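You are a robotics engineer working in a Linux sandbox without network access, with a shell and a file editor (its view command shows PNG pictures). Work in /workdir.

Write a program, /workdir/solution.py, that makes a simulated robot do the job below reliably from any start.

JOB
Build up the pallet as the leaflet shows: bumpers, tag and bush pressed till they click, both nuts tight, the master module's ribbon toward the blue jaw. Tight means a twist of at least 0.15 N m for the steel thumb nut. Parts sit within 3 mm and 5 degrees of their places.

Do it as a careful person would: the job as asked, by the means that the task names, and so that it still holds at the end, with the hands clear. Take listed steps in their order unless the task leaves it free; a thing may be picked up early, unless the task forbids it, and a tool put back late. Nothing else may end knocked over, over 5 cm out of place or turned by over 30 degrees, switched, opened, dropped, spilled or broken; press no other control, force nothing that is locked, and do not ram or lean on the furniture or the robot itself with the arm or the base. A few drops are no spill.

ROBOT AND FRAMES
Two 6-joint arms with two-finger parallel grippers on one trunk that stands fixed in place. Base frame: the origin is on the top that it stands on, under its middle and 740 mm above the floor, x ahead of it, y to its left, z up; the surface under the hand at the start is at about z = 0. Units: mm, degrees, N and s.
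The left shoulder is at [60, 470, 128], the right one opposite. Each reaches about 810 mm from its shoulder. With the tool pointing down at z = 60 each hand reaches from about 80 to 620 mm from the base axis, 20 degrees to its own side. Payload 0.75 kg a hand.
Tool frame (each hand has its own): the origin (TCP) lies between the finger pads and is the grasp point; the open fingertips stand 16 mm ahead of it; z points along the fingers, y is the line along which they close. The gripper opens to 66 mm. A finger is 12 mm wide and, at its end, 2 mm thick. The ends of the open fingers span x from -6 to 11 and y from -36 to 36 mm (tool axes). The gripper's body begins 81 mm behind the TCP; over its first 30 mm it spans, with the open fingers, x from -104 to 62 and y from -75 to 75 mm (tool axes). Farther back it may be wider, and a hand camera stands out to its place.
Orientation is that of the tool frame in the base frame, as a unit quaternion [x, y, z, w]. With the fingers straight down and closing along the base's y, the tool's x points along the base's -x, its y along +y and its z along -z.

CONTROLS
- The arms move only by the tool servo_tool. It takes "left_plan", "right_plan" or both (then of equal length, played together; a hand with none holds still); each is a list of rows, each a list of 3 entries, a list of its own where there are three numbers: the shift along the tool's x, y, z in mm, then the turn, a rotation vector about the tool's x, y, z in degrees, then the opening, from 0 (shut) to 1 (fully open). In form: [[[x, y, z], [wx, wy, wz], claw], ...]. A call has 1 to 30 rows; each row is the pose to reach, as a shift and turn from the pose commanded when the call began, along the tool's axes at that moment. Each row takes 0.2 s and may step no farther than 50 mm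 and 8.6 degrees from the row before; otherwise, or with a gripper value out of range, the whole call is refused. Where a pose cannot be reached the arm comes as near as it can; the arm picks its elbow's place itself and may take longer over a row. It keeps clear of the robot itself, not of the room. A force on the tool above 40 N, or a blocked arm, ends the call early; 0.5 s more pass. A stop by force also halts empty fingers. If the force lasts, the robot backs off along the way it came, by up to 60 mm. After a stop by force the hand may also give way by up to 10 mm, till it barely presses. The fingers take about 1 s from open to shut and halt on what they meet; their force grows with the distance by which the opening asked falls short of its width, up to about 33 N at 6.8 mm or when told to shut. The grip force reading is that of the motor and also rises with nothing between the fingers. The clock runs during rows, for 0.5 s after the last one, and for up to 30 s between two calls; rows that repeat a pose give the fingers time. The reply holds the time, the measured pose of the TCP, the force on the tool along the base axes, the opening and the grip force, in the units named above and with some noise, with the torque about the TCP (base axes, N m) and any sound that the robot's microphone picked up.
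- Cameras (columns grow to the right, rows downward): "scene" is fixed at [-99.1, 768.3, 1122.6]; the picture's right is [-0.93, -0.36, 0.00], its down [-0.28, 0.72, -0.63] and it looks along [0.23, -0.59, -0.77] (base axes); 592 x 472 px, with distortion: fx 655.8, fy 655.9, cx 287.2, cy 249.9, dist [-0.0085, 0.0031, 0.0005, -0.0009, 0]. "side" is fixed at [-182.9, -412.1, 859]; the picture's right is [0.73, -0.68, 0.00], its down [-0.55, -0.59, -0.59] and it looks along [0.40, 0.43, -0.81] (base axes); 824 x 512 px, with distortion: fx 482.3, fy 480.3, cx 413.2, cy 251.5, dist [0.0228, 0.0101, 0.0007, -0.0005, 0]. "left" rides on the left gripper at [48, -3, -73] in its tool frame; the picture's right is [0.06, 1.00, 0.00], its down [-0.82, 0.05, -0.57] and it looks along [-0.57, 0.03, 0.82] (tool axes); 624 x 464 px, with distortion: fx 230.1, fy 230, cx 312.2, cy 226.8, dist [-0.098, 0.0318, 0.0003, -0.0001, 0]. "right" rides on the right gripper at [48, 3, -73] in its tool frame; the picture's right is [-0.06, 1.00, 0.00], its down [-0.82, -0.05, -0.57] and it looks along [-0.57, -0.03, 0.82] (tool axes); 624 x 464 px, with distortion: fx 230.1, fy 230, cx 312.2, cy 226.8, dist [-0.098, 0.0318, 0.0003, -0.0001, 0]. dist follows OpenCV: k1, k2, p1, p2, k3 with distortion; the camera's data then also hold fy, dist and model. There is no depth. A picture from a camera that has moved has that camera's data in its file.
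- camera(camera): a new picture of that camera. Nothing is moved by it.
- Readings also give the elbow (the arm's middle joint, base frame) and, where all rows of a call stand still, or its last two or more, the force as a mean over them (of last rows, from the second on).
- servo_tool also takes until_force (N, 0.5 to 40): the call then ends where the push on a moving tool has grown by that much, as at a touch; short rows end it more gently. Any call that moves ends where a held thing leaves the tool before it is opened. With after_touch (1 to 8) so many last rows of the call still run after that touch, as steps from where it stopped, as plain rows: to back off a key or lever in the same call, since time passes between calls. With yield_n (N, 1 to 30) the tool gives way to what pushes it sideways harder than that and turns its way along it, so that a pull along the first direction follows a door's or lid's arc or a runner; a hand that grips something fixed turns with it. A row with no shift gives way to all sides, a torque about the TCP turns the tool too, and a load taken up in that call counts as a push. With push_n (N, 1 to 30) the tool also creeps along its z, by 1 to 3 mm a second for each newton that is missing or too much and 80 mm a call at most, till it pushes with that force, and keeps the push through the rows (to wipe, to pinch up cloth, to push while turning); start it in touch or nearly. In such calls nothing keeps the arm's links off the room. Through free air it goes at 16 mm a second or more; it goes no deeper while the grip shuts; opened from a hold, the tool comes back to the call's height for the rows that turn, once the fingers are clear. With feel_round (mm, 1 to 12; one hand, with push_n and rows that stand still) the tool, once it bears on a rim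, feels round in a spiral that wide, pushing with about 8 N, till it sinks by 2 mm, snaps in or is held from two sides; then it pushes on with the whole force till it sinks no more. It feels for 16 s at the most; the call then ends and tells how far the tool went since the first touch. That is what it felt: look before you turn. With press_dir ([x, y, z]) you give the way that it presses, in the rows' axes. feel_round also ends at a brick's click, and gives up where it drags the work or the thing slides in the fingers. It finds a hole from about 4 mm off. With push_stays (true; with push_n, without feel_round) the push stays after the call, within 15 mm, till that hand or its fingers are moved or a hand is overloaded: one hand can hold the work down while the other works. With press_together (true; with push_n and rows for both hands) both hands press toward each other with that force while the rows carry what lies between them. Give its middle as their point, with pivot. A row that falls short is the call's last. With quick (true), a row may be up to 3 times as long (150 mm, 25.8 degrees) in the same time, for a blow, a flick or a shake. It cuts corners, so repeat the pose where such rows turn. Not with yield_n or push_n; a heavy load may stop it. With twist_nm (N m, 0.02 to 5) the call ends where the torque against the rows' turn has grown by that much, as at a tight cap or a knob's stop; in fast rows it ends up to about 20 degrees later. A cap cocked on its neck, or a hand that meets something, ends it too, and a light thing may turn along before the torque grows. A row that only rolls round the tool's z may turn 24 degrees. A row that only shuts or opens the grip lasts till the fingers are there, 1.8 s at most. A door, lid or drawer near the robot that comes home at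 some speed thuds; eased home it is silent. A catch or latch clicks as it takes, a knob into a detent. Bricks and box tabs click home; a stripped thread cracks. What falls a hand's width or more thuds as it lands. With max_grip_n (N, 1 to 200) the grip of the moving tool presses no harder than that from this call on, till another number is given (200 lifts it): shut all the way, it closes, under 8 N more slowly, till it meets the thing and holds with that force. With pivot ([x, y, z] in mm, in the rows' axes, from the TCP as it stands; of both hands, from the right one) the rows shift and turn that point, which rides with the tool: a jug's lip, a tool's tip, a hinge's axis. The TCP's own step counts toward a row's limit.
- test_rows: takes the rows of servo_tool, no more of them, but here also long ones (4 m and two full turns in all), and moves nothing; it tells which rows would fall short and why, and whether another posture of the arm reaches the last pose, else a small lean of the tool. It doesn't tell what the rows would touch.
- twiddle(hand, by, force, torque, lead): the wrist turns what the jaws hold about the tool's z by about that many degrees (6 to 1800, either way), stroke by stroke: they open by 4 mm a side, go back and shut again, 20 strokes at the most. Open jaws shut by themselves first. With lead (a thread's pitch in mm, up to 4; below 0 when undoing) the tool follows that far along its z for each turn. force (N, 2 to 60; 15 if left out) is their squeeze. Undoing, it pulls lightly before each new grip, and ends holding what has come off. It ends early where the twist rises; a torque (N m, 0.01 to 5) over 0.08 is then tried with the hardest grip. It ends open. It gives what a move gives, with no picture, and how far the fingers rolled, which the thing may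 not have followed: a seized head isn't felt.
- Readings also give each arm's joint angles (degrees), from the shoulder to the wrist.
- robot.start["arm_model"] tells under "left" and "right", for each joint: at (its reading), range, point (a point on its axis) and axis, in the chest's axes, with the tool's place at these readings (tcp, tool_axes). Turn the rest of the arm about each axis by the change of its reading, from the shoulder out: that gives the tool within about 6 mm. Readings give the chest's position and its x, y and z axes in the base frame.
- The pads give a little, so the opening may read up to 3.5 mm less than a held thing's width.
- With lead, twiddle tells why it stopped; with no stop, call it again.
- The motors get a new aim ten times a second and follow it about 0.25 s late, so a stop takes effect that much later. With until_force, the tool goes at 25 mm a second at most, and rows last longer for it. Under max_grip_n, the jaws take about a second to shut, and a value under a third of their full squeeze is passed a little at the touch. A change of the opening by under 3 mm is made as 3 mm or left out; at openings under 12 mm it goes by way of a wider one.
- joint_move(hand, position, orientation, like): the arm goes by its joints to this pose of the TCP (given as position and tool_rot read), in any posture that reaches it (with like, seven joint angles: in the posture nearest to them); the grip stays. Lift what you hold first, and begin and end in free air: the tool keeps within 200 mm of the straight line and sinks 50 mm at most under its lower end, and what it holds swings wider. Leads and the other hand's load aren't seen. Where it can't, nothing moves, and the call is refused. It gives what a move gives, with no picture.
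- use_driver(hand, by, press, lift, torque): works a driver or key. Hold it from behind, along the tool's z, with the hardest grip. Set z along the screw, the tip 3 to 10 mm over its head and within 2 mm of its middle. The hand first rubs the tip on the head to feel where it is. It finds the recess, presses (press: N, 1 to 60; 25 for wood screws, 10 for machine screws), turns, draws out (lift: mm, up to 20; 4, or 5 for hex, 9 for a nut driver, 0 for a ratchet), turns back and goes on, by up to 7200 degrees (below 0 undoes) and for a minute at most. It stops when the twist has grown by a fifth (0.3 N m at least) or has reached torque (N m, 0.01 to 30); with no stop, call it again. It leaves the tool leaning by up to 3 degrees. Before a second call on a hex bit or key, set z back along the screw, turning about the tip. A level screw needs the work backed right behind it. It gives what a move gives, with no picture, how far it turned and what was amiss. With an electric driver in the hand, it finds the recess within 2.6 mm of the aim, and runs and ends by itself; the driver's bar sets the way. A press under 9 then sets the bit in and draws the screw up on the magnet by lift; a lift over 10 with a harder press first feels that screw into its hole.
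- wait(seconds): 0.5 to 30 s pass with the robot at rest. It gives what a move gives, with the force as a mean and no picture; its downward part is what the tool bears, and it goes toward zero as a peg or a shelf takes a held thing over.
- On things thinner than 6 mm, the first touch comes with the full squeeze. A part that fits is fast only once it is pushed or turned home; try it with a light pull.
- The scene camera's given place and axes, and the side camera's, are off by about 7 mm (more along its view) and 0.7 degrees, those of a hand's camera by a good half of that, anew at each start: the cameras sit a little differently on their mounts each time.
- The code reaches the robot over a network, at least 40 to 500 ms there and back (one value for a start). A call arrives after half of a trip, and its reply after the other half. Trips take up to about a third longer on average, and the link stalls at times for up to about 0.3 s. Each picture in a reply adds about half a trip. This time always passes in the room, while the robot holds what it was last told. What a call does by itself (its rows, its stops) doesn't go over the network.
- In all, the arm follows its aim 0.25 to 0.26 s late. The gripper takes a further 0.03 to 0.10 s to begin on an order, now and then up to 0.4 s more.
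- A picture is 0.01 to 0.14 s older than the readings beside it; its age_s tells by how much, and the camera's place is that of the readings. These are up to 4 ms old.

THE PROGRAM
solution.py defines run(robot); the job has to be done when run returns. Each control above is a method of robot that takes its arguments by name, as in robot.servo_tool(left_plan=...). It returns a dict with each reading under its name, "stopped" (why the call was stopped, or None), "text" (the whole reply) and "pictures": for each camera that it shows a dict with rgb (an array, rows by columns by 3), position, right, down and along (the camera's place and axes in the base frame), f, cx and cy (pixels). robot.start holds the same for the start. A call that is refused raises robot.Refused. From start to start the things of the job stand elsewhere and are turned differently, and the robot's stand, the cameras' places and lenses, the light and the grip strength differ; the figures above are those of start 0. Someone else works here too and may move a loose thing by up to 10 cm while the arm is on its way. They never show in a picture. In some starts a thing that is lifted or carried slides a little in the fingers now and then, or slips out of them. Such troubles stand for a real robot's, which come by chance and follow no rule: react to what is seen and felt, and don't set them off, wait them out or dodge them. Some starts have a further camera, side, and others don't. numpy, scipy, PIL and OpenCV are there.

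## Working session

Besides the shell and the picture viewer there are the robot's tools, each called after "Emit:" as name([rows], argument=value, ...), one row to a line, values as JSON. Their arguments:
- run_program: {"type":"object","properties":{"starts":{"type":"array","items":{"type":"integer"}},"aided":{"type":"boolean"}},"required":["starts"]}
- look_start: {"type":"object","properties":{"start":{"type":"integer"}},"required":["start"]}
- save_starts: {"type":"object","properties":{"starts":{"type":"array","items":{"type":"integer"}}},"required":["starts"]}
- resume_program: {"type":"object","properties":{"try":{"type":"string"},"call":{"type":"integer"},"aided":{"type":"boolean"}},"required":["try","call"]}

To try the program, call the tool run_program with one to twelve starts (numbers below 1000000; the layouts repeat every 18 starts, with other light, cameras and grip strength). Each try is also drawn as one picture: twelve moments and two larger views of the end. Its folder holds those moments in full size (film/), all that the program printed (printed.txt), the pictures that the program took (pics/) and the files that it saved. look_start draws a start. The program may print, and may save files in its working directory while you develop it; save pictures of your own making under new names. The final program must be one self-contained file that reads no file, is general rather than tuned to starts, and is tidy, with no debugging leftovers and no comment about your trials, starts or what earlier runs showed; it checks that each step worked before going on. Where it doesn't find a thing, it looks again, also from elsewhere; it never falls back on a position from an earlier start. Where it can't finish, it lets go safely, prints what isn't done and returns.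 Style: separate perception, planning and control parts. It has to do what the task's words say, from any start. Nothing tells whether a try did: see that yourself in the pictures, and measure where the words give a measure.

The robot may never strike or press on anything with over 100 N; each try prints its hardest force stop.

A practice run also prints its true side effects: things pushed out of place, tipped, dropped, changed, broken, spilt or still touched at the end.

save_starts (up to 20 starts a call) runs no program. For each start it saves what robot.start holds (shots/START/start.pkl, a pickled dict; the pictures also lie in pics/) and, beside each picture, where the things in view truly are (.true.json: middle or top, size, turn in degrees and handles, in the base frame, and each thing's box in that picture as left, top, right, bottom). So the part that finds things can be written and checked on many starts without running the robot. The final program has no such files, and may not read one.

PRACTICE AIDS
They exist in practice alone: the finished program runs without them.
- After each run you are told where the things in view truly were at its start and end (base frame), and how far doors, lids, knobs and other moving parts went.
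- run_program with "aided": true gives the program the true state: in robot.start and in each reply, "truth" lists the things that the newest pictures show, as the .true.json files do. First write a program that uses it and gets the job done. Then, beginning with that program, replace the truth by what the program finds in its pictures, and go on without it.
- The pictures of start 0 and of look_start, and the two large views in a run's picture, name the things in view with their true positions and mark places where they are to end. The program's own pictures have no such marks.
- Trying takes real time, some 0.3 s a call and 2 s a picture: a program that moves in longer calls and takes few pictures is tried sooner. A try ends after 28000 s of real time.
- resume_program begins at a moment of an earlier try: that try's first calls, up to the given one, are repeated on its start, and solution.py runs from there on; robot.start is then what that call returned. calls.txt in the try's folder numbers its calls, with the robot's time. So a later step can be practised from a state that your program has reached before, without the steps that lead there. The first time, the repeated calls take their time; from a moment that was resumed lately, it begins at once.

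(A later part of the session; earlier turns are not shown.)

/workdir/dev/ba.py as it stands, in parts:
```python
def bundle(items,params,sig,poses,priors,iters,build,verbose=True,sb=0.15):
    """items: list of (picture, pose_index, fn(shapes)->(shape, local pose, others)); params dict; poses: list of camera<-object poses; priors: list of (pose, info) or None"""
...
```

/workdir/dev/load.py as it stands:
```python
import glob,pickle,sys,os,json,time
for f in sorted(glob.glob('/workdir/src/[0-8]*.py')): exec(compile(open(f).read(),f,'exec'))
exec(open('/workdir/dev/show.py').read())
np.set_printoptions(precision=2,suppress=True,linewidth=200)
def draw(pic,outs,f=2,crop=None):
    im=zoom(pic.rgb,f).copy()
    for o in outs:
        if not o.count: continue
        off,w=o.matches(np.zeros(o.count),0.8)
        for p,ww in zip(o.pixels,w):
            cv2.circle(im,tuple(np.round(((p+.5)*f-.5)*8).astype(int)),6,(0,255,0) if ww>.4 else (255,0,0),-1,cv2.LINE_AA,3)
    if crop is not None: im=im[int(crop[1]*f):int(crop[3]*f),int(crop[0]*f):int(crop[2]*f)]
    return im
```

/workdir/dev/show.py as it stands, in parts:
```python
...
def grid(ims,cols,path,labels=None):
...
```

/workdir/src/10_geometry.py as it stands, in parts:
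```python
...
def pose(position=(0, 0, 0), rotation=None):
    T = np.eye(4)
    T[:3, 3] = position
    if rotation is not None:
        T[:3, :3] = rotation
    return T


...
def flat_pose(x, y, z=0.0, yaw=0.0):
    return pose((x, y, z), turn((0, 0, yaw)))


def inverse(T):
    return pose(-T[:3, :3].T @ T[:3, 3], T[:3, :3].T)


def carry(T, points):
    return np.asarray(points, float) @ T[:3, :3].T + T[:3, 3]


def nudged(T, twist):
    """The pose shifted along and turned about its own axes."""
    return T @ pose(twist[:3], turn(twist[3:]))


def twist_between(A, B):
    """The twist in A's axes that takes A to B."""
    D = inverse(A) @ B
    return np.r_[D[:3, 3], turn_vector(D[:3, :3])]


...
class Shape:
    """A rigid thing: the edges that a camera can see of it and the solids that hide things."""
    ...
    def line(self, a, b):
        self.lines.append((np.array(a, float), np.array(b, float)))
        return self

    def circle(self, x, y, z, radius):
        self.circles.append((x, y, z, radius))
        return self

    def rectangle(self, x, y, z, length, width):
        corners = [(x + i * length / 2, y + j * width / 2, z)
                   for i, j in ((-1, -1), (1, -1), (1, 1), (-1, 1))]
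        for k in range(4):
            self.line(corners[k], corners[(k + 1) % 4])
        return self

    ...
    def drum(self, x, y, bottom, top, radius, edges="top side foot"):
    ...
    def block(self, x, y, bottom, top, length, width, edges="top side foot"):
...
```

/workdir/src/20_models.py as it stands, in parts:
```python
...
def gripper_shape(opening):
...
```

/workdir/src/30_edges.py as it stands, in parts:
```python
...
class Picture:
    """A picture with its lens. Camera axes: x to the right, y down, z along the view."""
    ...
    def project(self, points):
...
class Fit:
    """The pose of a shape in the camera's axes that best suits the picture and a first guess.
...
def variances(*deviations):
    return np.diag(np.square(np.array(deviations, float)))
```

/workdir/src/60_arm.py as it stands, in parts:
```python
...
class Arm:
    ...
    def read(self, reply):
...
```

View /tmp/z.png

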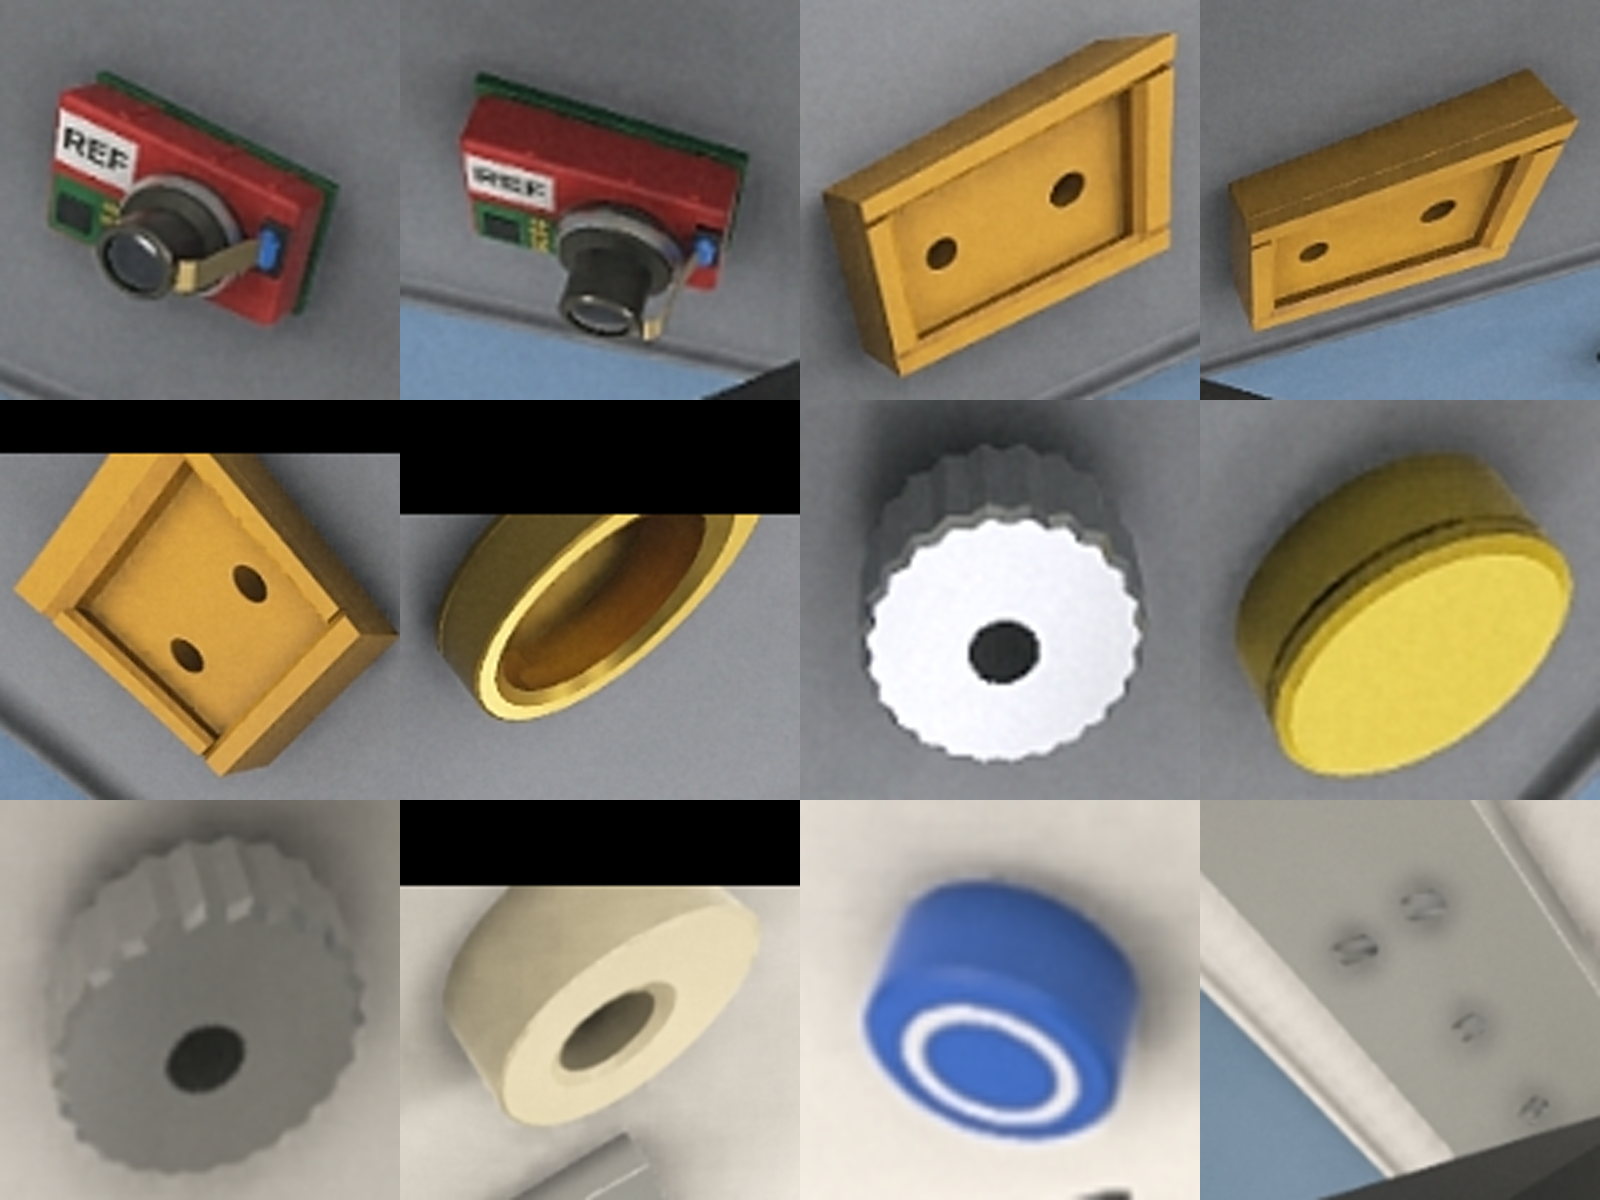

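```bash
cd /workdir; cat > dev/parts_fit.py <<'E'
exec(open('/workdir/dev/load.py').read()); exec(open('/workdir/dev/ba.py').read())
L=pickle.load(open('/workdir/runs/007_start0/log.pkl','rb'))
P0=dict(b_r=12,b_h=13,b_rt=11,b_g=11,t_r=12,t_h=12.2,t_r1=8.2,t_r2=6.4,u_r=11,u_h=13.7,u_ri=9.3,p_r=9,p_h=20,p_ri=3.3,p_zi=19.2,n_r=12.3,n_z=5,n_ri=3,n_rs=12.8,s_r=7.5,s_h=23,s_ri=6,
 g_l=30,g_w=14,g_h=12,g_x=9,g_r=2.5,j_l=15,j_w=30,j_h=21,j_y=9,j_r=2.7,j_x=0,i_l=44,i_w=32,i_h=14,i_f=8,i_x=9,i_r=2.5,i_pl=38,i_pw=26,
 l_l=142,l_w=54,l_h=8,l_x=58,l_r=3.5,l_dx=-62,l_dy=-18,l_dr=4.5,m_l=34,m_w=22,m_b=1.6,m_bl=32,m_bw=20,m_h=10,m_x=4,m_r=5,m_top=27,m_lx=-10,m_ly=-5,m_ll=11,m_lw=7,tray=4)
def shapes(p):
    class P: pass
    P.__dict__; p=type('P',(),p); S={}
    S['corner bumper']=Shape().drum(0,0,0,p.b_h,p.b_r,'side foot').drum(0,0,p.b_h,14,p.b_rt,'top')
    S['data tag']=Shape().drum(0,0,0,p.t_h,p.t_r,'top side foot').circle(0,0,13,p.t_r1).circle(0,0,13,p.t_r2)
    S['sleeve bush']=Shape().drum(0,0,0,p.u_h,p.u_r).circle(0,0,14,p.u_ri)
    S['spacer pillar']=Shape().drum(0,0,0,p.p_h,p.p_r).circle(0,0,20,p.p_ri)
    S['steel thumb nut']=Shape().drum(0,0,p.n_z,15,p.n_r,'top').circle(0,0,15,p.n_ri); S['steel thumb nut'].flanks.append((0,0,p.n_z,14,p.n_rs)); S['steel thumb nut'].circle(0,0,p.n_z,p.n_rs)
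    S['lens sleeve']=Shape().drum(0,0,0,p.s_h,p.s_r).circle(0,0,p.s_h,p.s_ri)
    S['switch target']=Shape().block(0,0,0,p.g_h,p.g_l,p.g_w).circle(p.g_x,0,p.g_h,p.g_r).circle(-p.g_x,0,p.g_h,p.g_r)
    S['jaw block']=Shape().block(0,0,0,p.j_h,p.j_l,p.j_w).circle(p.j_x,p.j_y,p.j_h,p.j_r).circle(p.j_x,-p.j_y,p.j_h,p.j_r)
    s=Shape().block(0,0,0,p.i_f,p.i_l,p.i_w,'foot').rectangle(0,0,p.i_h,p.i_l,p.i_w).rectangle(0,0,p.i_h,p.i_pl,p.i_pw)
    for i in (1,-1):
        s.block(i*(p.i_l/2-2),0,0,p.i_h-1,4,p.i_w,'').block(0,i*(p.i_w/2-2),0,p.i_h-1,p.i_l,4,'').circle(i*p.i_x,0,p.i_f,p.i_r)
        for j in (1,-1): s.line((i*p.i_l/2,j*p.i_w/2,0),(i*p.i_l/2,j*p.i_w/2,p.i_h))
    S['nest insert']=s
    S['nest plate']=Shape().block(0,0,0,p.l_h,p.l_l,p.l_w).circle(p.l_x,0,p.l_h,p.l_r).circle(-p.l_x,0,p.l_h,p.l_r).circle(p.l_dx,p.l_dy,p.l_h,p.l_dr)
    S['master module']=Shape().block(0,0,0,p.m_b,p.m_l,p.m_w,'foot').block(0,0,p.m_b,p.m_h,p.m_bl,p.m_bw).drum(p.m_x,0,p.m_h,15,8,'').drum(p.m_x,0,15,p.m_top,p.m_r,'top side').rectangle(p.m_lx,p.m_ly,p.m_h,p.m_ll,p.m_lw)
    return S
if __name__=='__main__':
  for side in sys.argv[1:]:
    E=[e for e in L['log'] if e['side']==side]; T=[t for t in L['truth'] if (t['centre'][1]>0)==(side=='left')]
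    # the left arm's pictures were logged in the frame it had before the right arm's calibration
    pics=[Picture(e['pic']) for e in E]; poses=[inverse(e['cam']) for e in E]
    G=[(gripper_shape(e['w']),inverse(e['mount']),1.0) for e in E]
    S=shapes(P0); place=[flat_pose(*t['centre'][:2],4,t['yaw']) for t in T]
    kit=Shape()
    c=np.mean([t['centre'] for t in T],0)*(1,1,0); C=pose(c)
    for t,W in zip(T,place):
        if t['size'][0]==t['size'][1]:
            x,y=W[:2,3]-c[:2]; kit.drum(x,y,4,4+t['size'][2]-.5,t['size'][0]/2-.2,'top side')
    shift=np.eye(4)
    if side=='left': shift=flat_pose(287.82,4.77,0,-89.34)@inverse(flat_pose(275.12,-.66,0,-91.05))
    for k in range(len(E)):
        g=poses[k]@shift@C; f=Fit(pics[k],kit,g,variances(3,3,2,.5,.5,.7),[G[k]]); print(k,'%.2f'%f.support,f.count,twist_between(g,f.pose)); poses[k]=poses[k]@shift@C if k>=0 else None
        if k==0: fix=twist_between(g,f.pose)
    fits=[Fit(pics[k],kit,poses[k],variances(3,3,2,.5,.5,.7),[G[k]]) for k in range(len(E))]
    fix=np.median([twist_between(poses[k],fits[k].pose) for k in range(len(E))],0); print('fix',fix)
    poses=[nudged(p,fix) for p in poses]
    params=dict(P0); sig={'*':1.0,'tray':.01,'l_dx':4,'l_dy':4,'m_lx':2,'m_ly':2}
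    if os.path.exists('/workdir/dev/parts_init.json'): params.update(json.load(open('/workdir/dev/parts_init.json')))
    for i,t in enumerate(T): params.update({f'x{i}':t['centre'][0]-c[0],f'y{i}':t['centre'][1]-c[1],f'a{i}':t['yaw']}); sig.update({f'x{i}':.4,f'y{i}':.4,f'a{i}':.4})
    def build(p): return shapes(p),[flat_pose(p[f'x{i}'],p[f'y{i}'],4,p[f'a{i}']) for i in range(len(T))]
    items=[]
    for k in range(len(E)):
        for i,t in enumerate(T):
            items.append((pics[k],k,lambda S,Pz,k=k,i=i:(S[0][T[i]['name']],S[1][i],[G[k]]+[(S[0][T[j]['name']],Pz@S[1][j],.3) for j in range(len(T)) if j!=i])))
    pri=[(p.copy(),np.linalg.inv(variances(.7,.7,.7,.3,.3,.3))) for p in poses]
    used={t['name'] for t in T}
    x,poses,outs=bundle(items,params,sig,poses,pri,[(6,2.5),(5,1.8),(4,1.2),(3,.8),(3,.7),(3,.6)],build,verbose=True)
    for k in range(len(E)): print(twist_between(pri[k][0],poses[k]))
    grid([draw(pics[k],outs[k*len(T):(k+1)*len(T)],2,(100,0,560,250)) for k in (2,3,4,5,7,8)],2,f'/tmp/{side}.png')
    pickle.dump((x,poses,T),open(f'/workdir/dev/parts_{side}.pkl','wb'))
E
time python3 dev/parts_fit.py left right | sed -E 's/[a-z_0-9]+=[-0-9.]+±(1.00|4.00|2.00), //g'
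```

```text
0 0.75 162 [ 7.31  0.95 -0.64  0.38 -0.36 -1.18]
1 0.37 229 [ 5.91  0.79 -3.73  0.9   0.04 -0.92]
2 0.58 196 [ 6.97 -0.03 -0.14  0.45  0.03 -1.5 ]
3 0.54 248 [ 6.85  1.55 -0.93  0.5  -0.34 -1.4 ]
4 0.64 196 [ 7.19  0.21 -1.12 -0.01 -0.82 -1.36]
5 0.64 308 [ 5.9   1.03 -0.96  0.36 -0.51 -1.42]
6 0.53 192 [ 7.31  0.25 -1.34  0.42 -0.26 -1.23]
7 0.57 327 [ 6.5  -1.44 -0.38  0.03 -0.75 -1.62]
8 0.55 207 [ 6.86  0.44 -0.67 -0.33 -0.49 -1.33]
fix [ 6.86  0.44 -0.93  0.38 -0.36 -1.36]
rms 1.061 n 3307; rms 0.596 n 3779; rms 0.457 n 3513; rms 0.352 n 3038; rms 0.311 n 2957; rms 0.278 n 2870; 
b_r=11.89±0.02, b_rt=11.37±0.02, t_r=11.82±0.03, t_h=11.80±0.03, t_r1=8.07±0.03, t_r2=6.28±0.03, p_r=8.72±0.02, p_h=20.15±0.05, p_ri=3.29±0.04, n_r=12.64±0.03, n_z=5.20±0.08, n_ri=3.10±0.03, n_rs=12.56±0.04, s_r=7.31±0.02, s_h=22.35±0.05, s_ri=7.41±0.03, l_l=141.94±0.18, l_w=54.11±0.09, l_h=7.93±0.05, l_x=57.99±0.08, l_r=3.52±0.03, l_dx=-61.96±0.08, l_dy=-18.85±0.05, l_dr=4.35±0.04, tray=4.00±0.01, x0=-3.69±0.16, y0=65.04±0.15, a0=-70.00±0.40, x1=79.54±0.17, y1=20.96±0.17, a1=-70.19±0.08, x2=40.75±0.16, y2=-57.03±0.15, a2=-70.00±0.40, x3=-64.76±0.16, y3=43.04±0.16, a3=-70.00±0.40, x4=-45.08±0.14, y4=-11.52±0.14, a4=-70.00±0.40, x5=16.69±0.13, y5=8.74±0.13, a5=-70.00±0.40, x6=-23.70±0.16, y6=-69.74±0.16, a6=-70.00±0.40
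[ 0.44  0.59 -0.23 -0.16  0.49  0.23]
[ 0.12 -0.52  0.37 -0.42  0.48  0.03]
[-0.01 -0.63  0.35 -0.23  0.47  0.08]
[-0.19  0.75 -0.4  -0.3   0.73  0.09]
[ 0.09 -0.42 -0.27 -0.3   0.33  0.12]
[-1.    0.58 -0.11 -0.38  0.73 -0.02]
[ 0.04  0.01 -0.43 -0.38  0.61  0.04]
[-0.15 -1.8   0.44 -0.6   0.45 -0.25]
[-0.15 -0.11 -0.09 -0.29  0.8   0.11]
0 0.72 118 [-3.93 -0.28 -1.24  0.52 -0.03 -0.9 ]
1 0.55 173 [-4.21 -0.66 -2.04 -0.48 -0.04 -0.78]
2 0.56 135 [-3.71 -0.3  -1.94 -0.2  -0.48 -1.06]
3 0.67 184 [-4.19 -1.07 -3.54 -0.94 -1.04 -0.73]
4 0.41 69 [-4.57 -1.1  -6.65  0.39  0.13 -0.14]
5 0.48 163 [-4.7  -1.65 -1.98 -0.4   0.87  0.23]
6 0.48 142 [-4.36 -0.13 -2.17  0.2   0.38 -0.55]
7 0.55 169 [-4.36 -1.14 -2.08  0.62  0.04 -1.15]
8 0.57 213 [-4.17 -0.24 -1.61  0.47  0.16 -0.95]
fix [-4.21 -0.66 -2.04  0.2   0.04 -0.78]
rms 1.017 n 3482; rms 0.516 n 3907; rms 0.341 n 4033; rms 0.247 n 3828; rms 0.221 n 3829; rms 0.206 n 3669; 
b_r=11.72±0.02, b_rt=11.98±0.02, u_r=10.78±0.03, u_h=13.95±0.03, u_ri=9.11±0.03, p_r=8.96±0.02, p_h=20.04±0.04, p_ri=3.30±0.03, n_r=11.92±0.03, n_z=3.87±0.10, n_ri=3.18±0.03, n_rs=11.96±0.03, g_l=29.93±0.06, g_w=13.92±0.07, g_h=11.81±0.06, g_x=9.05±0.03, g_r=2.48±0.04, j_l=14.85±0.04, j_w=29.98±0.06, j_h=20.68±0.04, j_y=9.00±0.02, j_r=2.46±0.02, j_x=-0.05±0.02, i_l=44.15±0.07, i_w=31.97±0.06, i_h=13.29±0.05, i_f=9.63±0.05, i_x=10.04±0.03, i_r=2.45±0.03, i_pl=37.56±0.08, i_pw=25.59±0.06, m_l=33.74±0.13, m_w=21.56±0.15, m_b=2.68±0.10, m_bl=32.14±0.07, m_bw=19.93±0.08, m_h=10.91±0.07, m_x=3.77±0.05, m_r=4.74±0.04, m_top=26.19±0.07, m_lx=-10.56±0.09, m_ly=-4.67±0.08, m_ll=10.89±0.17, m_lw=10.02±0.13, tray=4.00±0.01, x0=-28.02±0.16, y0=89.32±0.16, a0=16.79±0.11, x1=20.34±0.14, y1=-69.05±0.14, a1=-73.00±0.40, x2=40.70±0.17, y2=94.46±0.16, a2=-73.07±0.07, x3=61.27±0.14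, y3=27.23±0.14, a3=-73.11±0.08, x4=80.59±0.16, y4=-37.00±0.15, a4=107.10±0.09, x5=-41.77±0.16, y5=-87.83±0.16, a5=-73.00±0.40, x6=-58.66±0.14, y6=-32.51±0.14, a6=-73.00±0.40, x7=2.89±0.12, y7=-11.60±0.12, a7=-73.00±0.40, x8=-77.37±0.15, y8=27.10±0.15, a8=-73.00±0.40
[ 0.22 -0.1  -0.83 -0.6  -0.38 -0.15]
[ 0.    0.11 -0.01 -0.31 -0.25 -0.19]
[-0.02  0.31 -0.07 -0.29 -0.25 -0.14]
[-0.75  0.46 -0.25 -0.36 -0.17 -0.12]
[-0.05  0.11 -0.23 -0.36 -0.33 -0.07]
[ 0.41 -0.71  0.3  -0.61 -0.34 -0.3 ]
[-0.02  0.29 -0.07 -0.26 -0.44 -0.11]
[ 0.13 -0.35  0.06 -0.5  -0.32 -0.22]
[-0.02  0.22 -0.2  -0.23 -0.23 -0.12]
real	0m41.029s
user	0m51.330s
sys	0m0.335s
```

View /tmp/right.png

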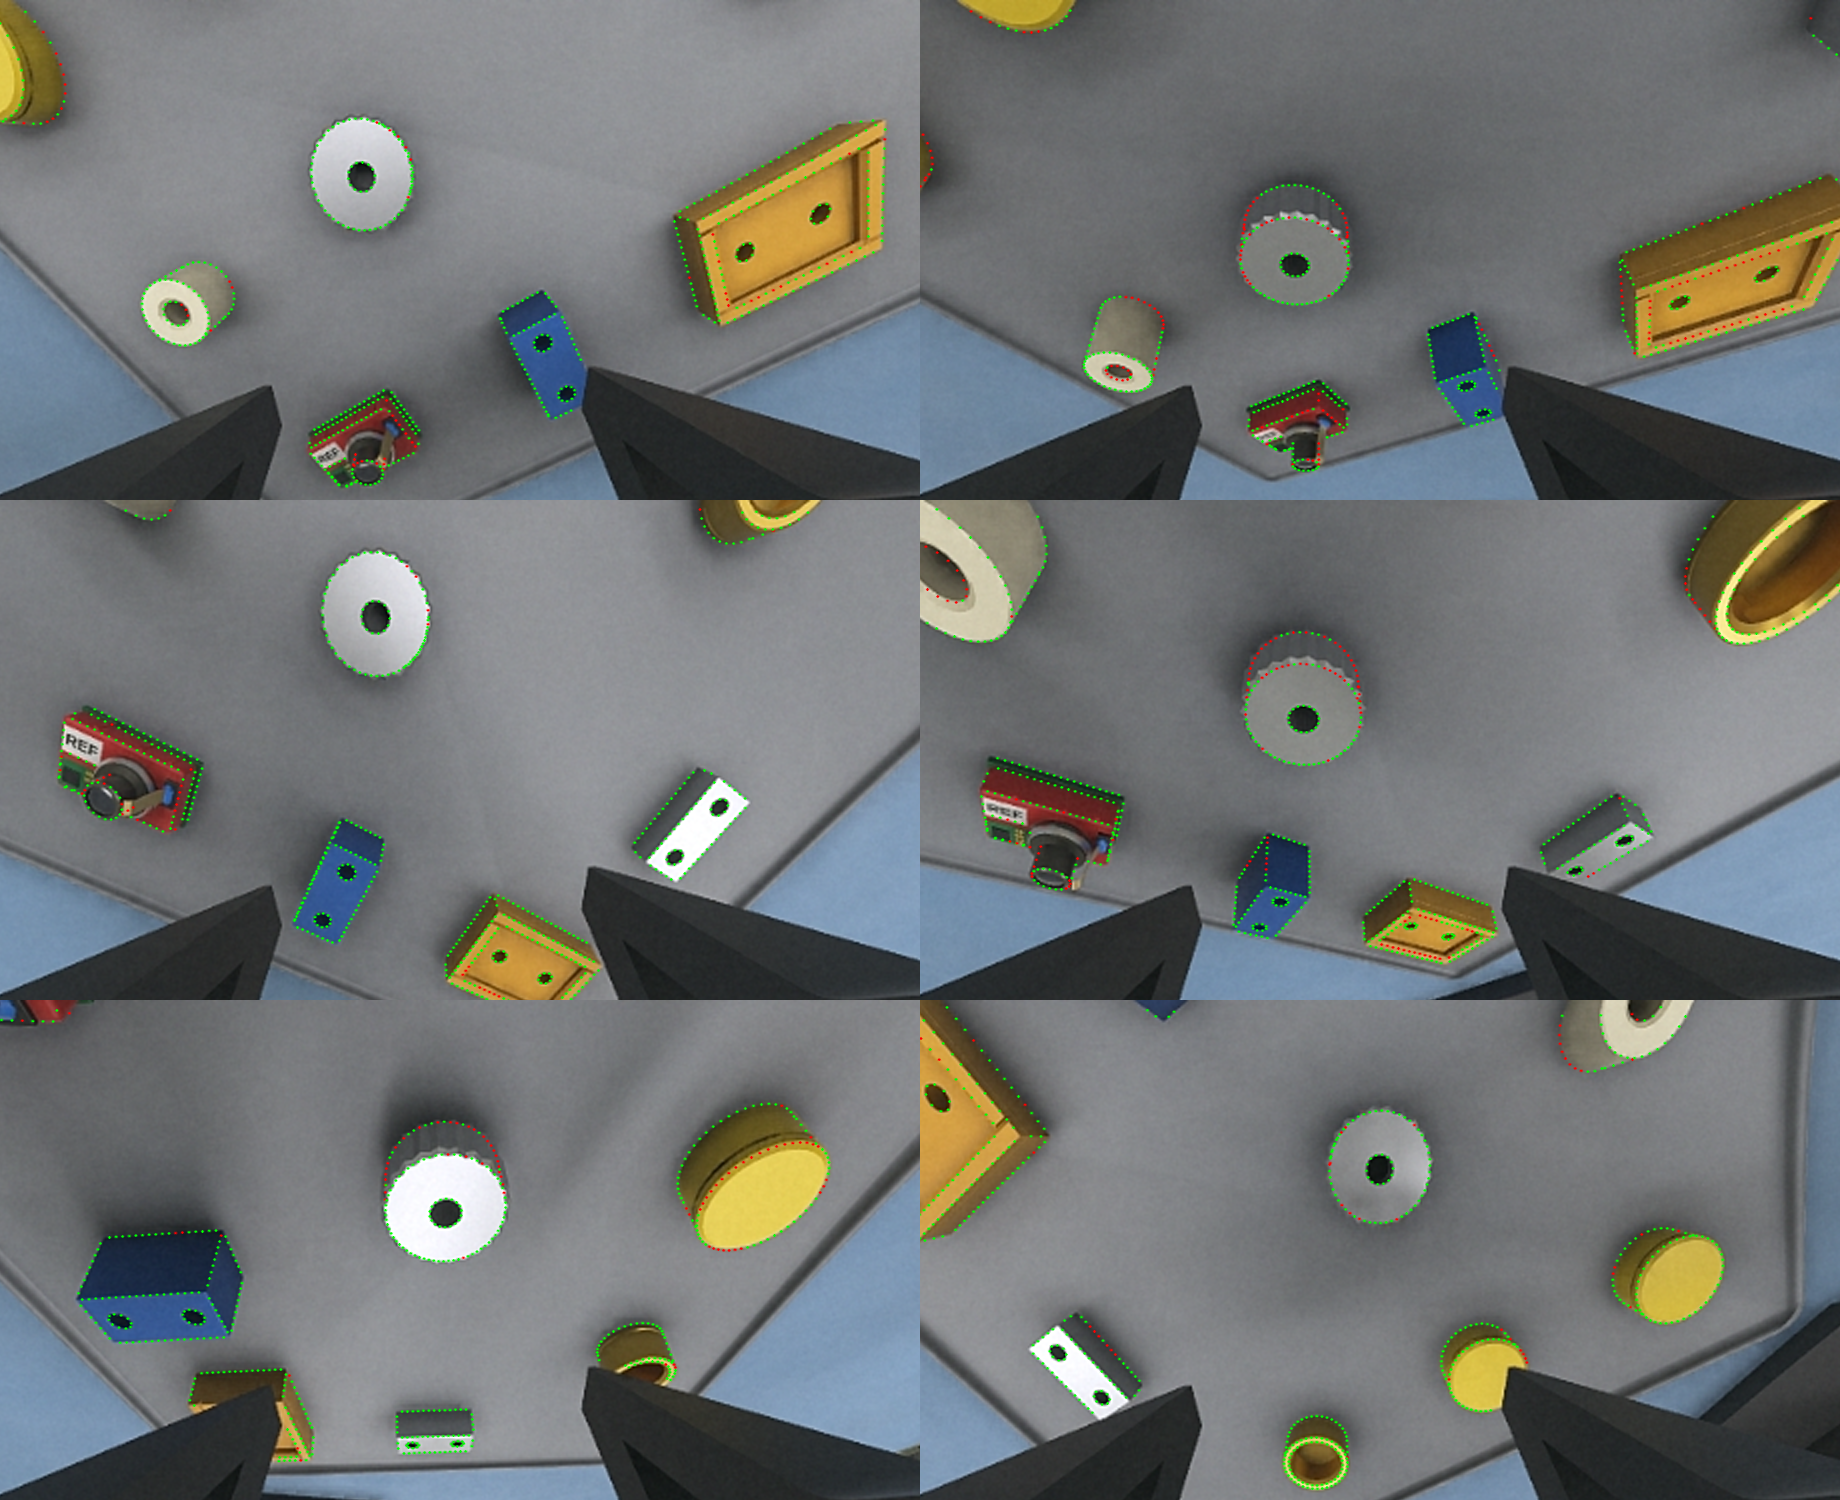

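```bash
cd /workdir; cat > /tmp/a.py <<'E'
exec(open('dev/load.py').read())
L=pickle.load(open('runs/007_start0/log.pkl','rb'))
x,poses,T=pickle.load(open('dev/parts_left.pkl','rb'))
E=[e for e in L['log'] if e['side']=='left']
W=flat_pose(x['x1'],x['y1'],4,x['a1'])
ims=[];lab=[]
for k in (2,3,8,6):
    pic=Picture(E[k]['pic'])
    for z in (8,17):
        X,Y=np.meshgrid(np.arange(-35,40,.1),np.arange(20,-20,-.1))
        u=pic.project(carry(poses[k]@W,np.c_[X.ravel(),Y.ravel(),np.full(X.size,z)])).reshape(*X.shape,2)
        im=cv2.remap(pic.rgb,u.astype(np.float32),None,cv2.INTER_CUBIC).astype(float)
        im=np.clip((im-np.median(im))*4+128,0,255).astype(np.uint8)
        for gx in range(-30,40,10): cv2.line(im,(int((gx+35)*10),0),(int((gx+35)*10),12),(255,0,0)); cv2.putText(im,str(gx),(int((gx+35)*10)+2,395),0,.4,(255,0,0)); cv2.line(im,(int((gx+35)*10),385),(int((gx+35)*10),400),(255,0,0))
        for (a,b) in ((-20,0),(0,0),(21,9),(21,-9)): cv2.circle(im,(int((a+35)*10),int((20-b)*10)),20,(0,255,0),1)
        ims.append(im); lab.append(f'{k} z{z}')
grid(ims,2,'/tmp/z.png',lab)
E
python3 /tmp/a.py
```

```text
(no output)
```

View /tmp/z.png

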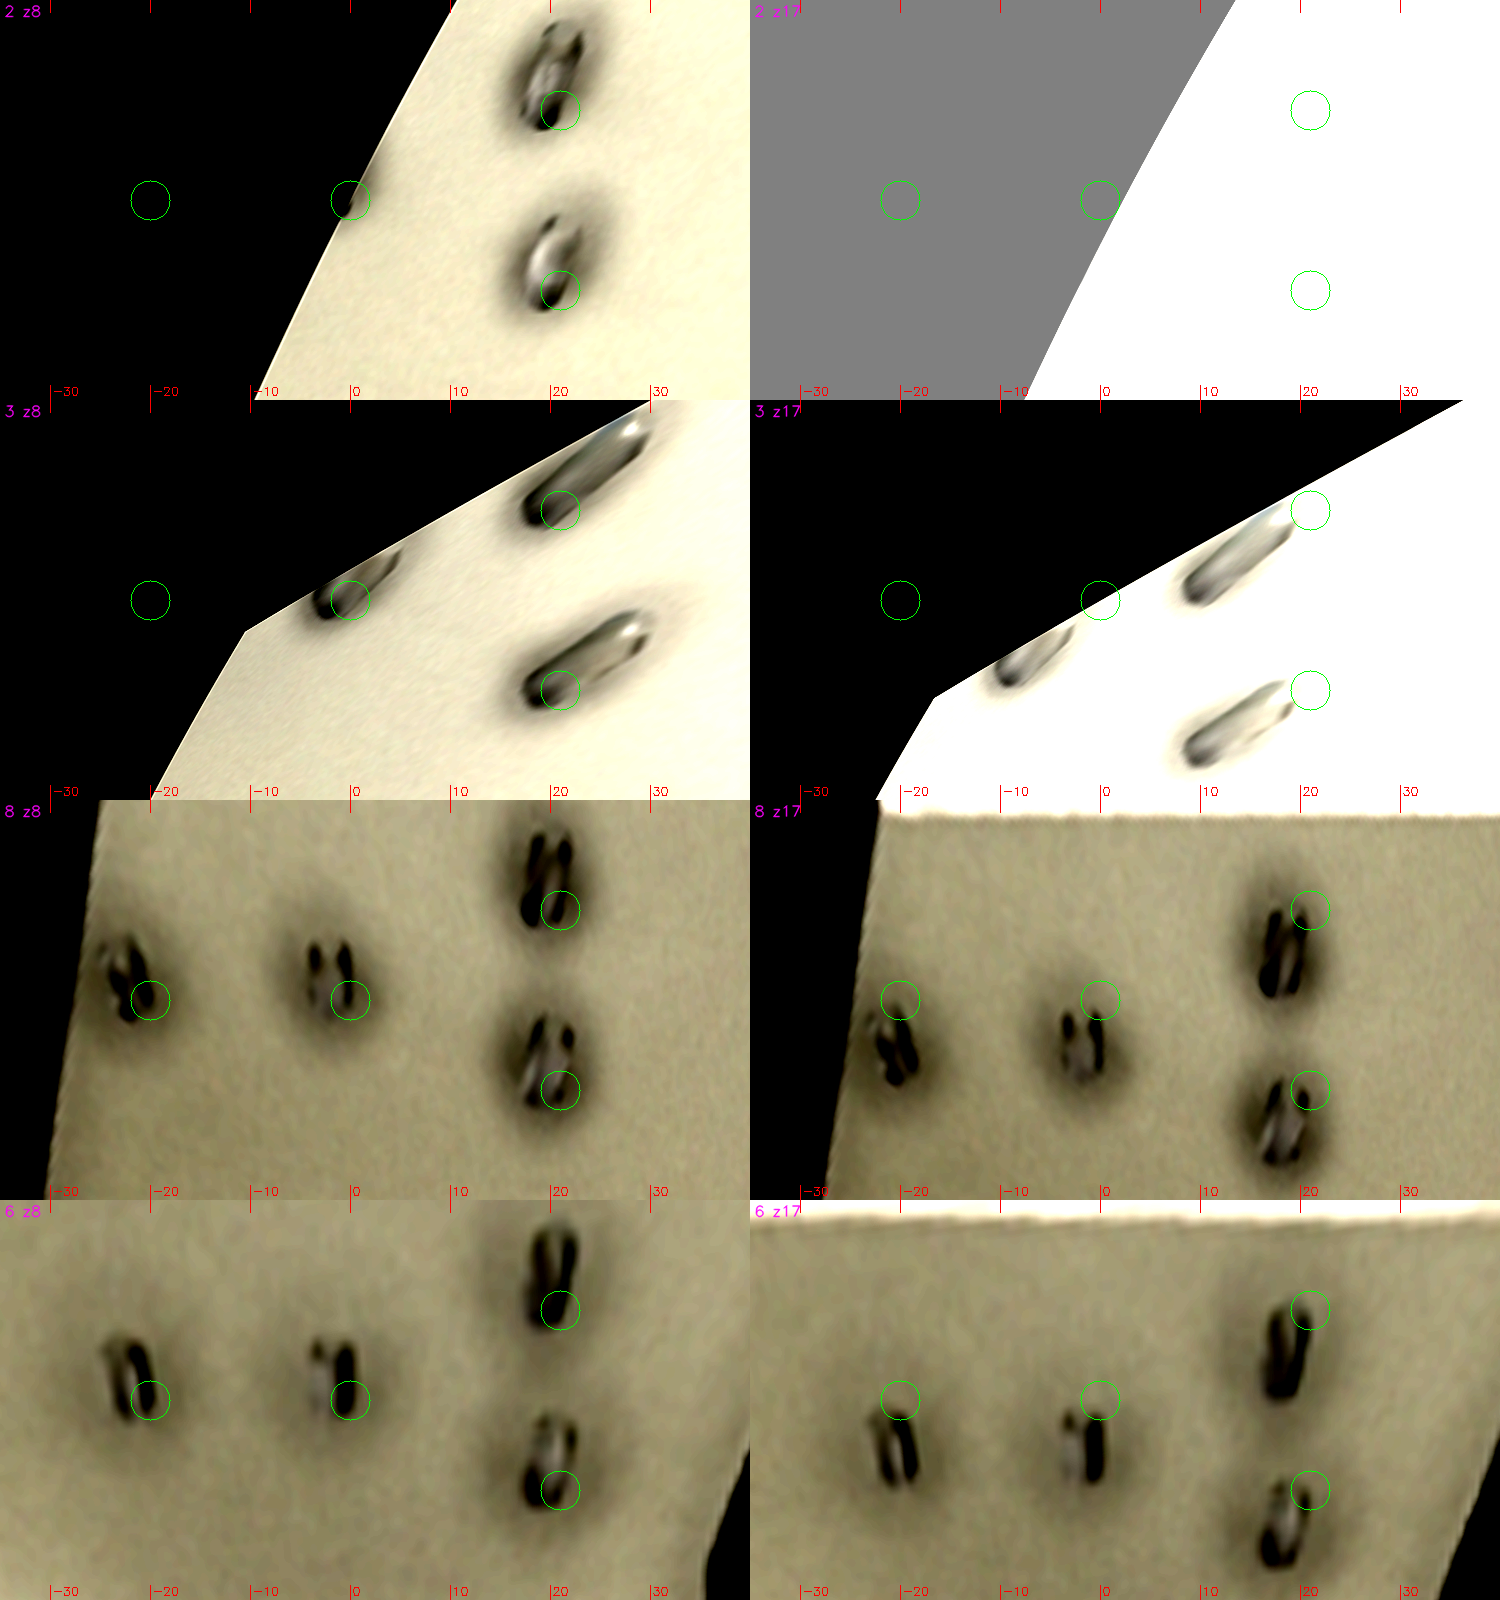

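```bash
cd /workdir; python3 - <<'E'
s=open('dev/parts_fit.py').read()
s=s.replace("tray=4)","tray=4,q_a=-22,q_b=-2,q_c=19.2,q_y=9,q_r=2,q_d=0)")
s=s.replace("    S['master module']=","    for a,b in ((p.q_a,p.q_d),(p.q_b,p.q_d),(p.q_c,p.q_y),(p.q_c,-p.q_y)): S['nest plate'].drum(a,b,p.l_h,15,p.q_r,'side foot')\n    S['master module']=")
s=s.replace("s_ri=6,","s_ri=5.8,").replace("i_f=8,i_x=9","i_f=9.8,i_x=10")
open('dev/parts_fit.py','w').write(s)
E
python3 dev/parts_fit.py left | grep q_a | tr ',' '\n' | grep -E 'q_|l_|s_' | tr '\n' ' '
```

```text
 s_r=7.30±0.02  s_h=22.37±0.05  s_ri=7.39±0.04  l_l=141.92±0.18  l_w=54.12±0.09  l_h=7.98±0.05  l_x=57.99±0.08  l_r=3.52±0.03  l_dx=-61.95±0.08  l_dy=-18.90±0.05  l_dr=4.35±0.04  q_a=-21.74±0.05  q_b=-1.74±0.05  q_c=19.23±0.04  q_y=9.06±0.04  q_r=1.95±0.02  q_d=0.05±0.05 
```

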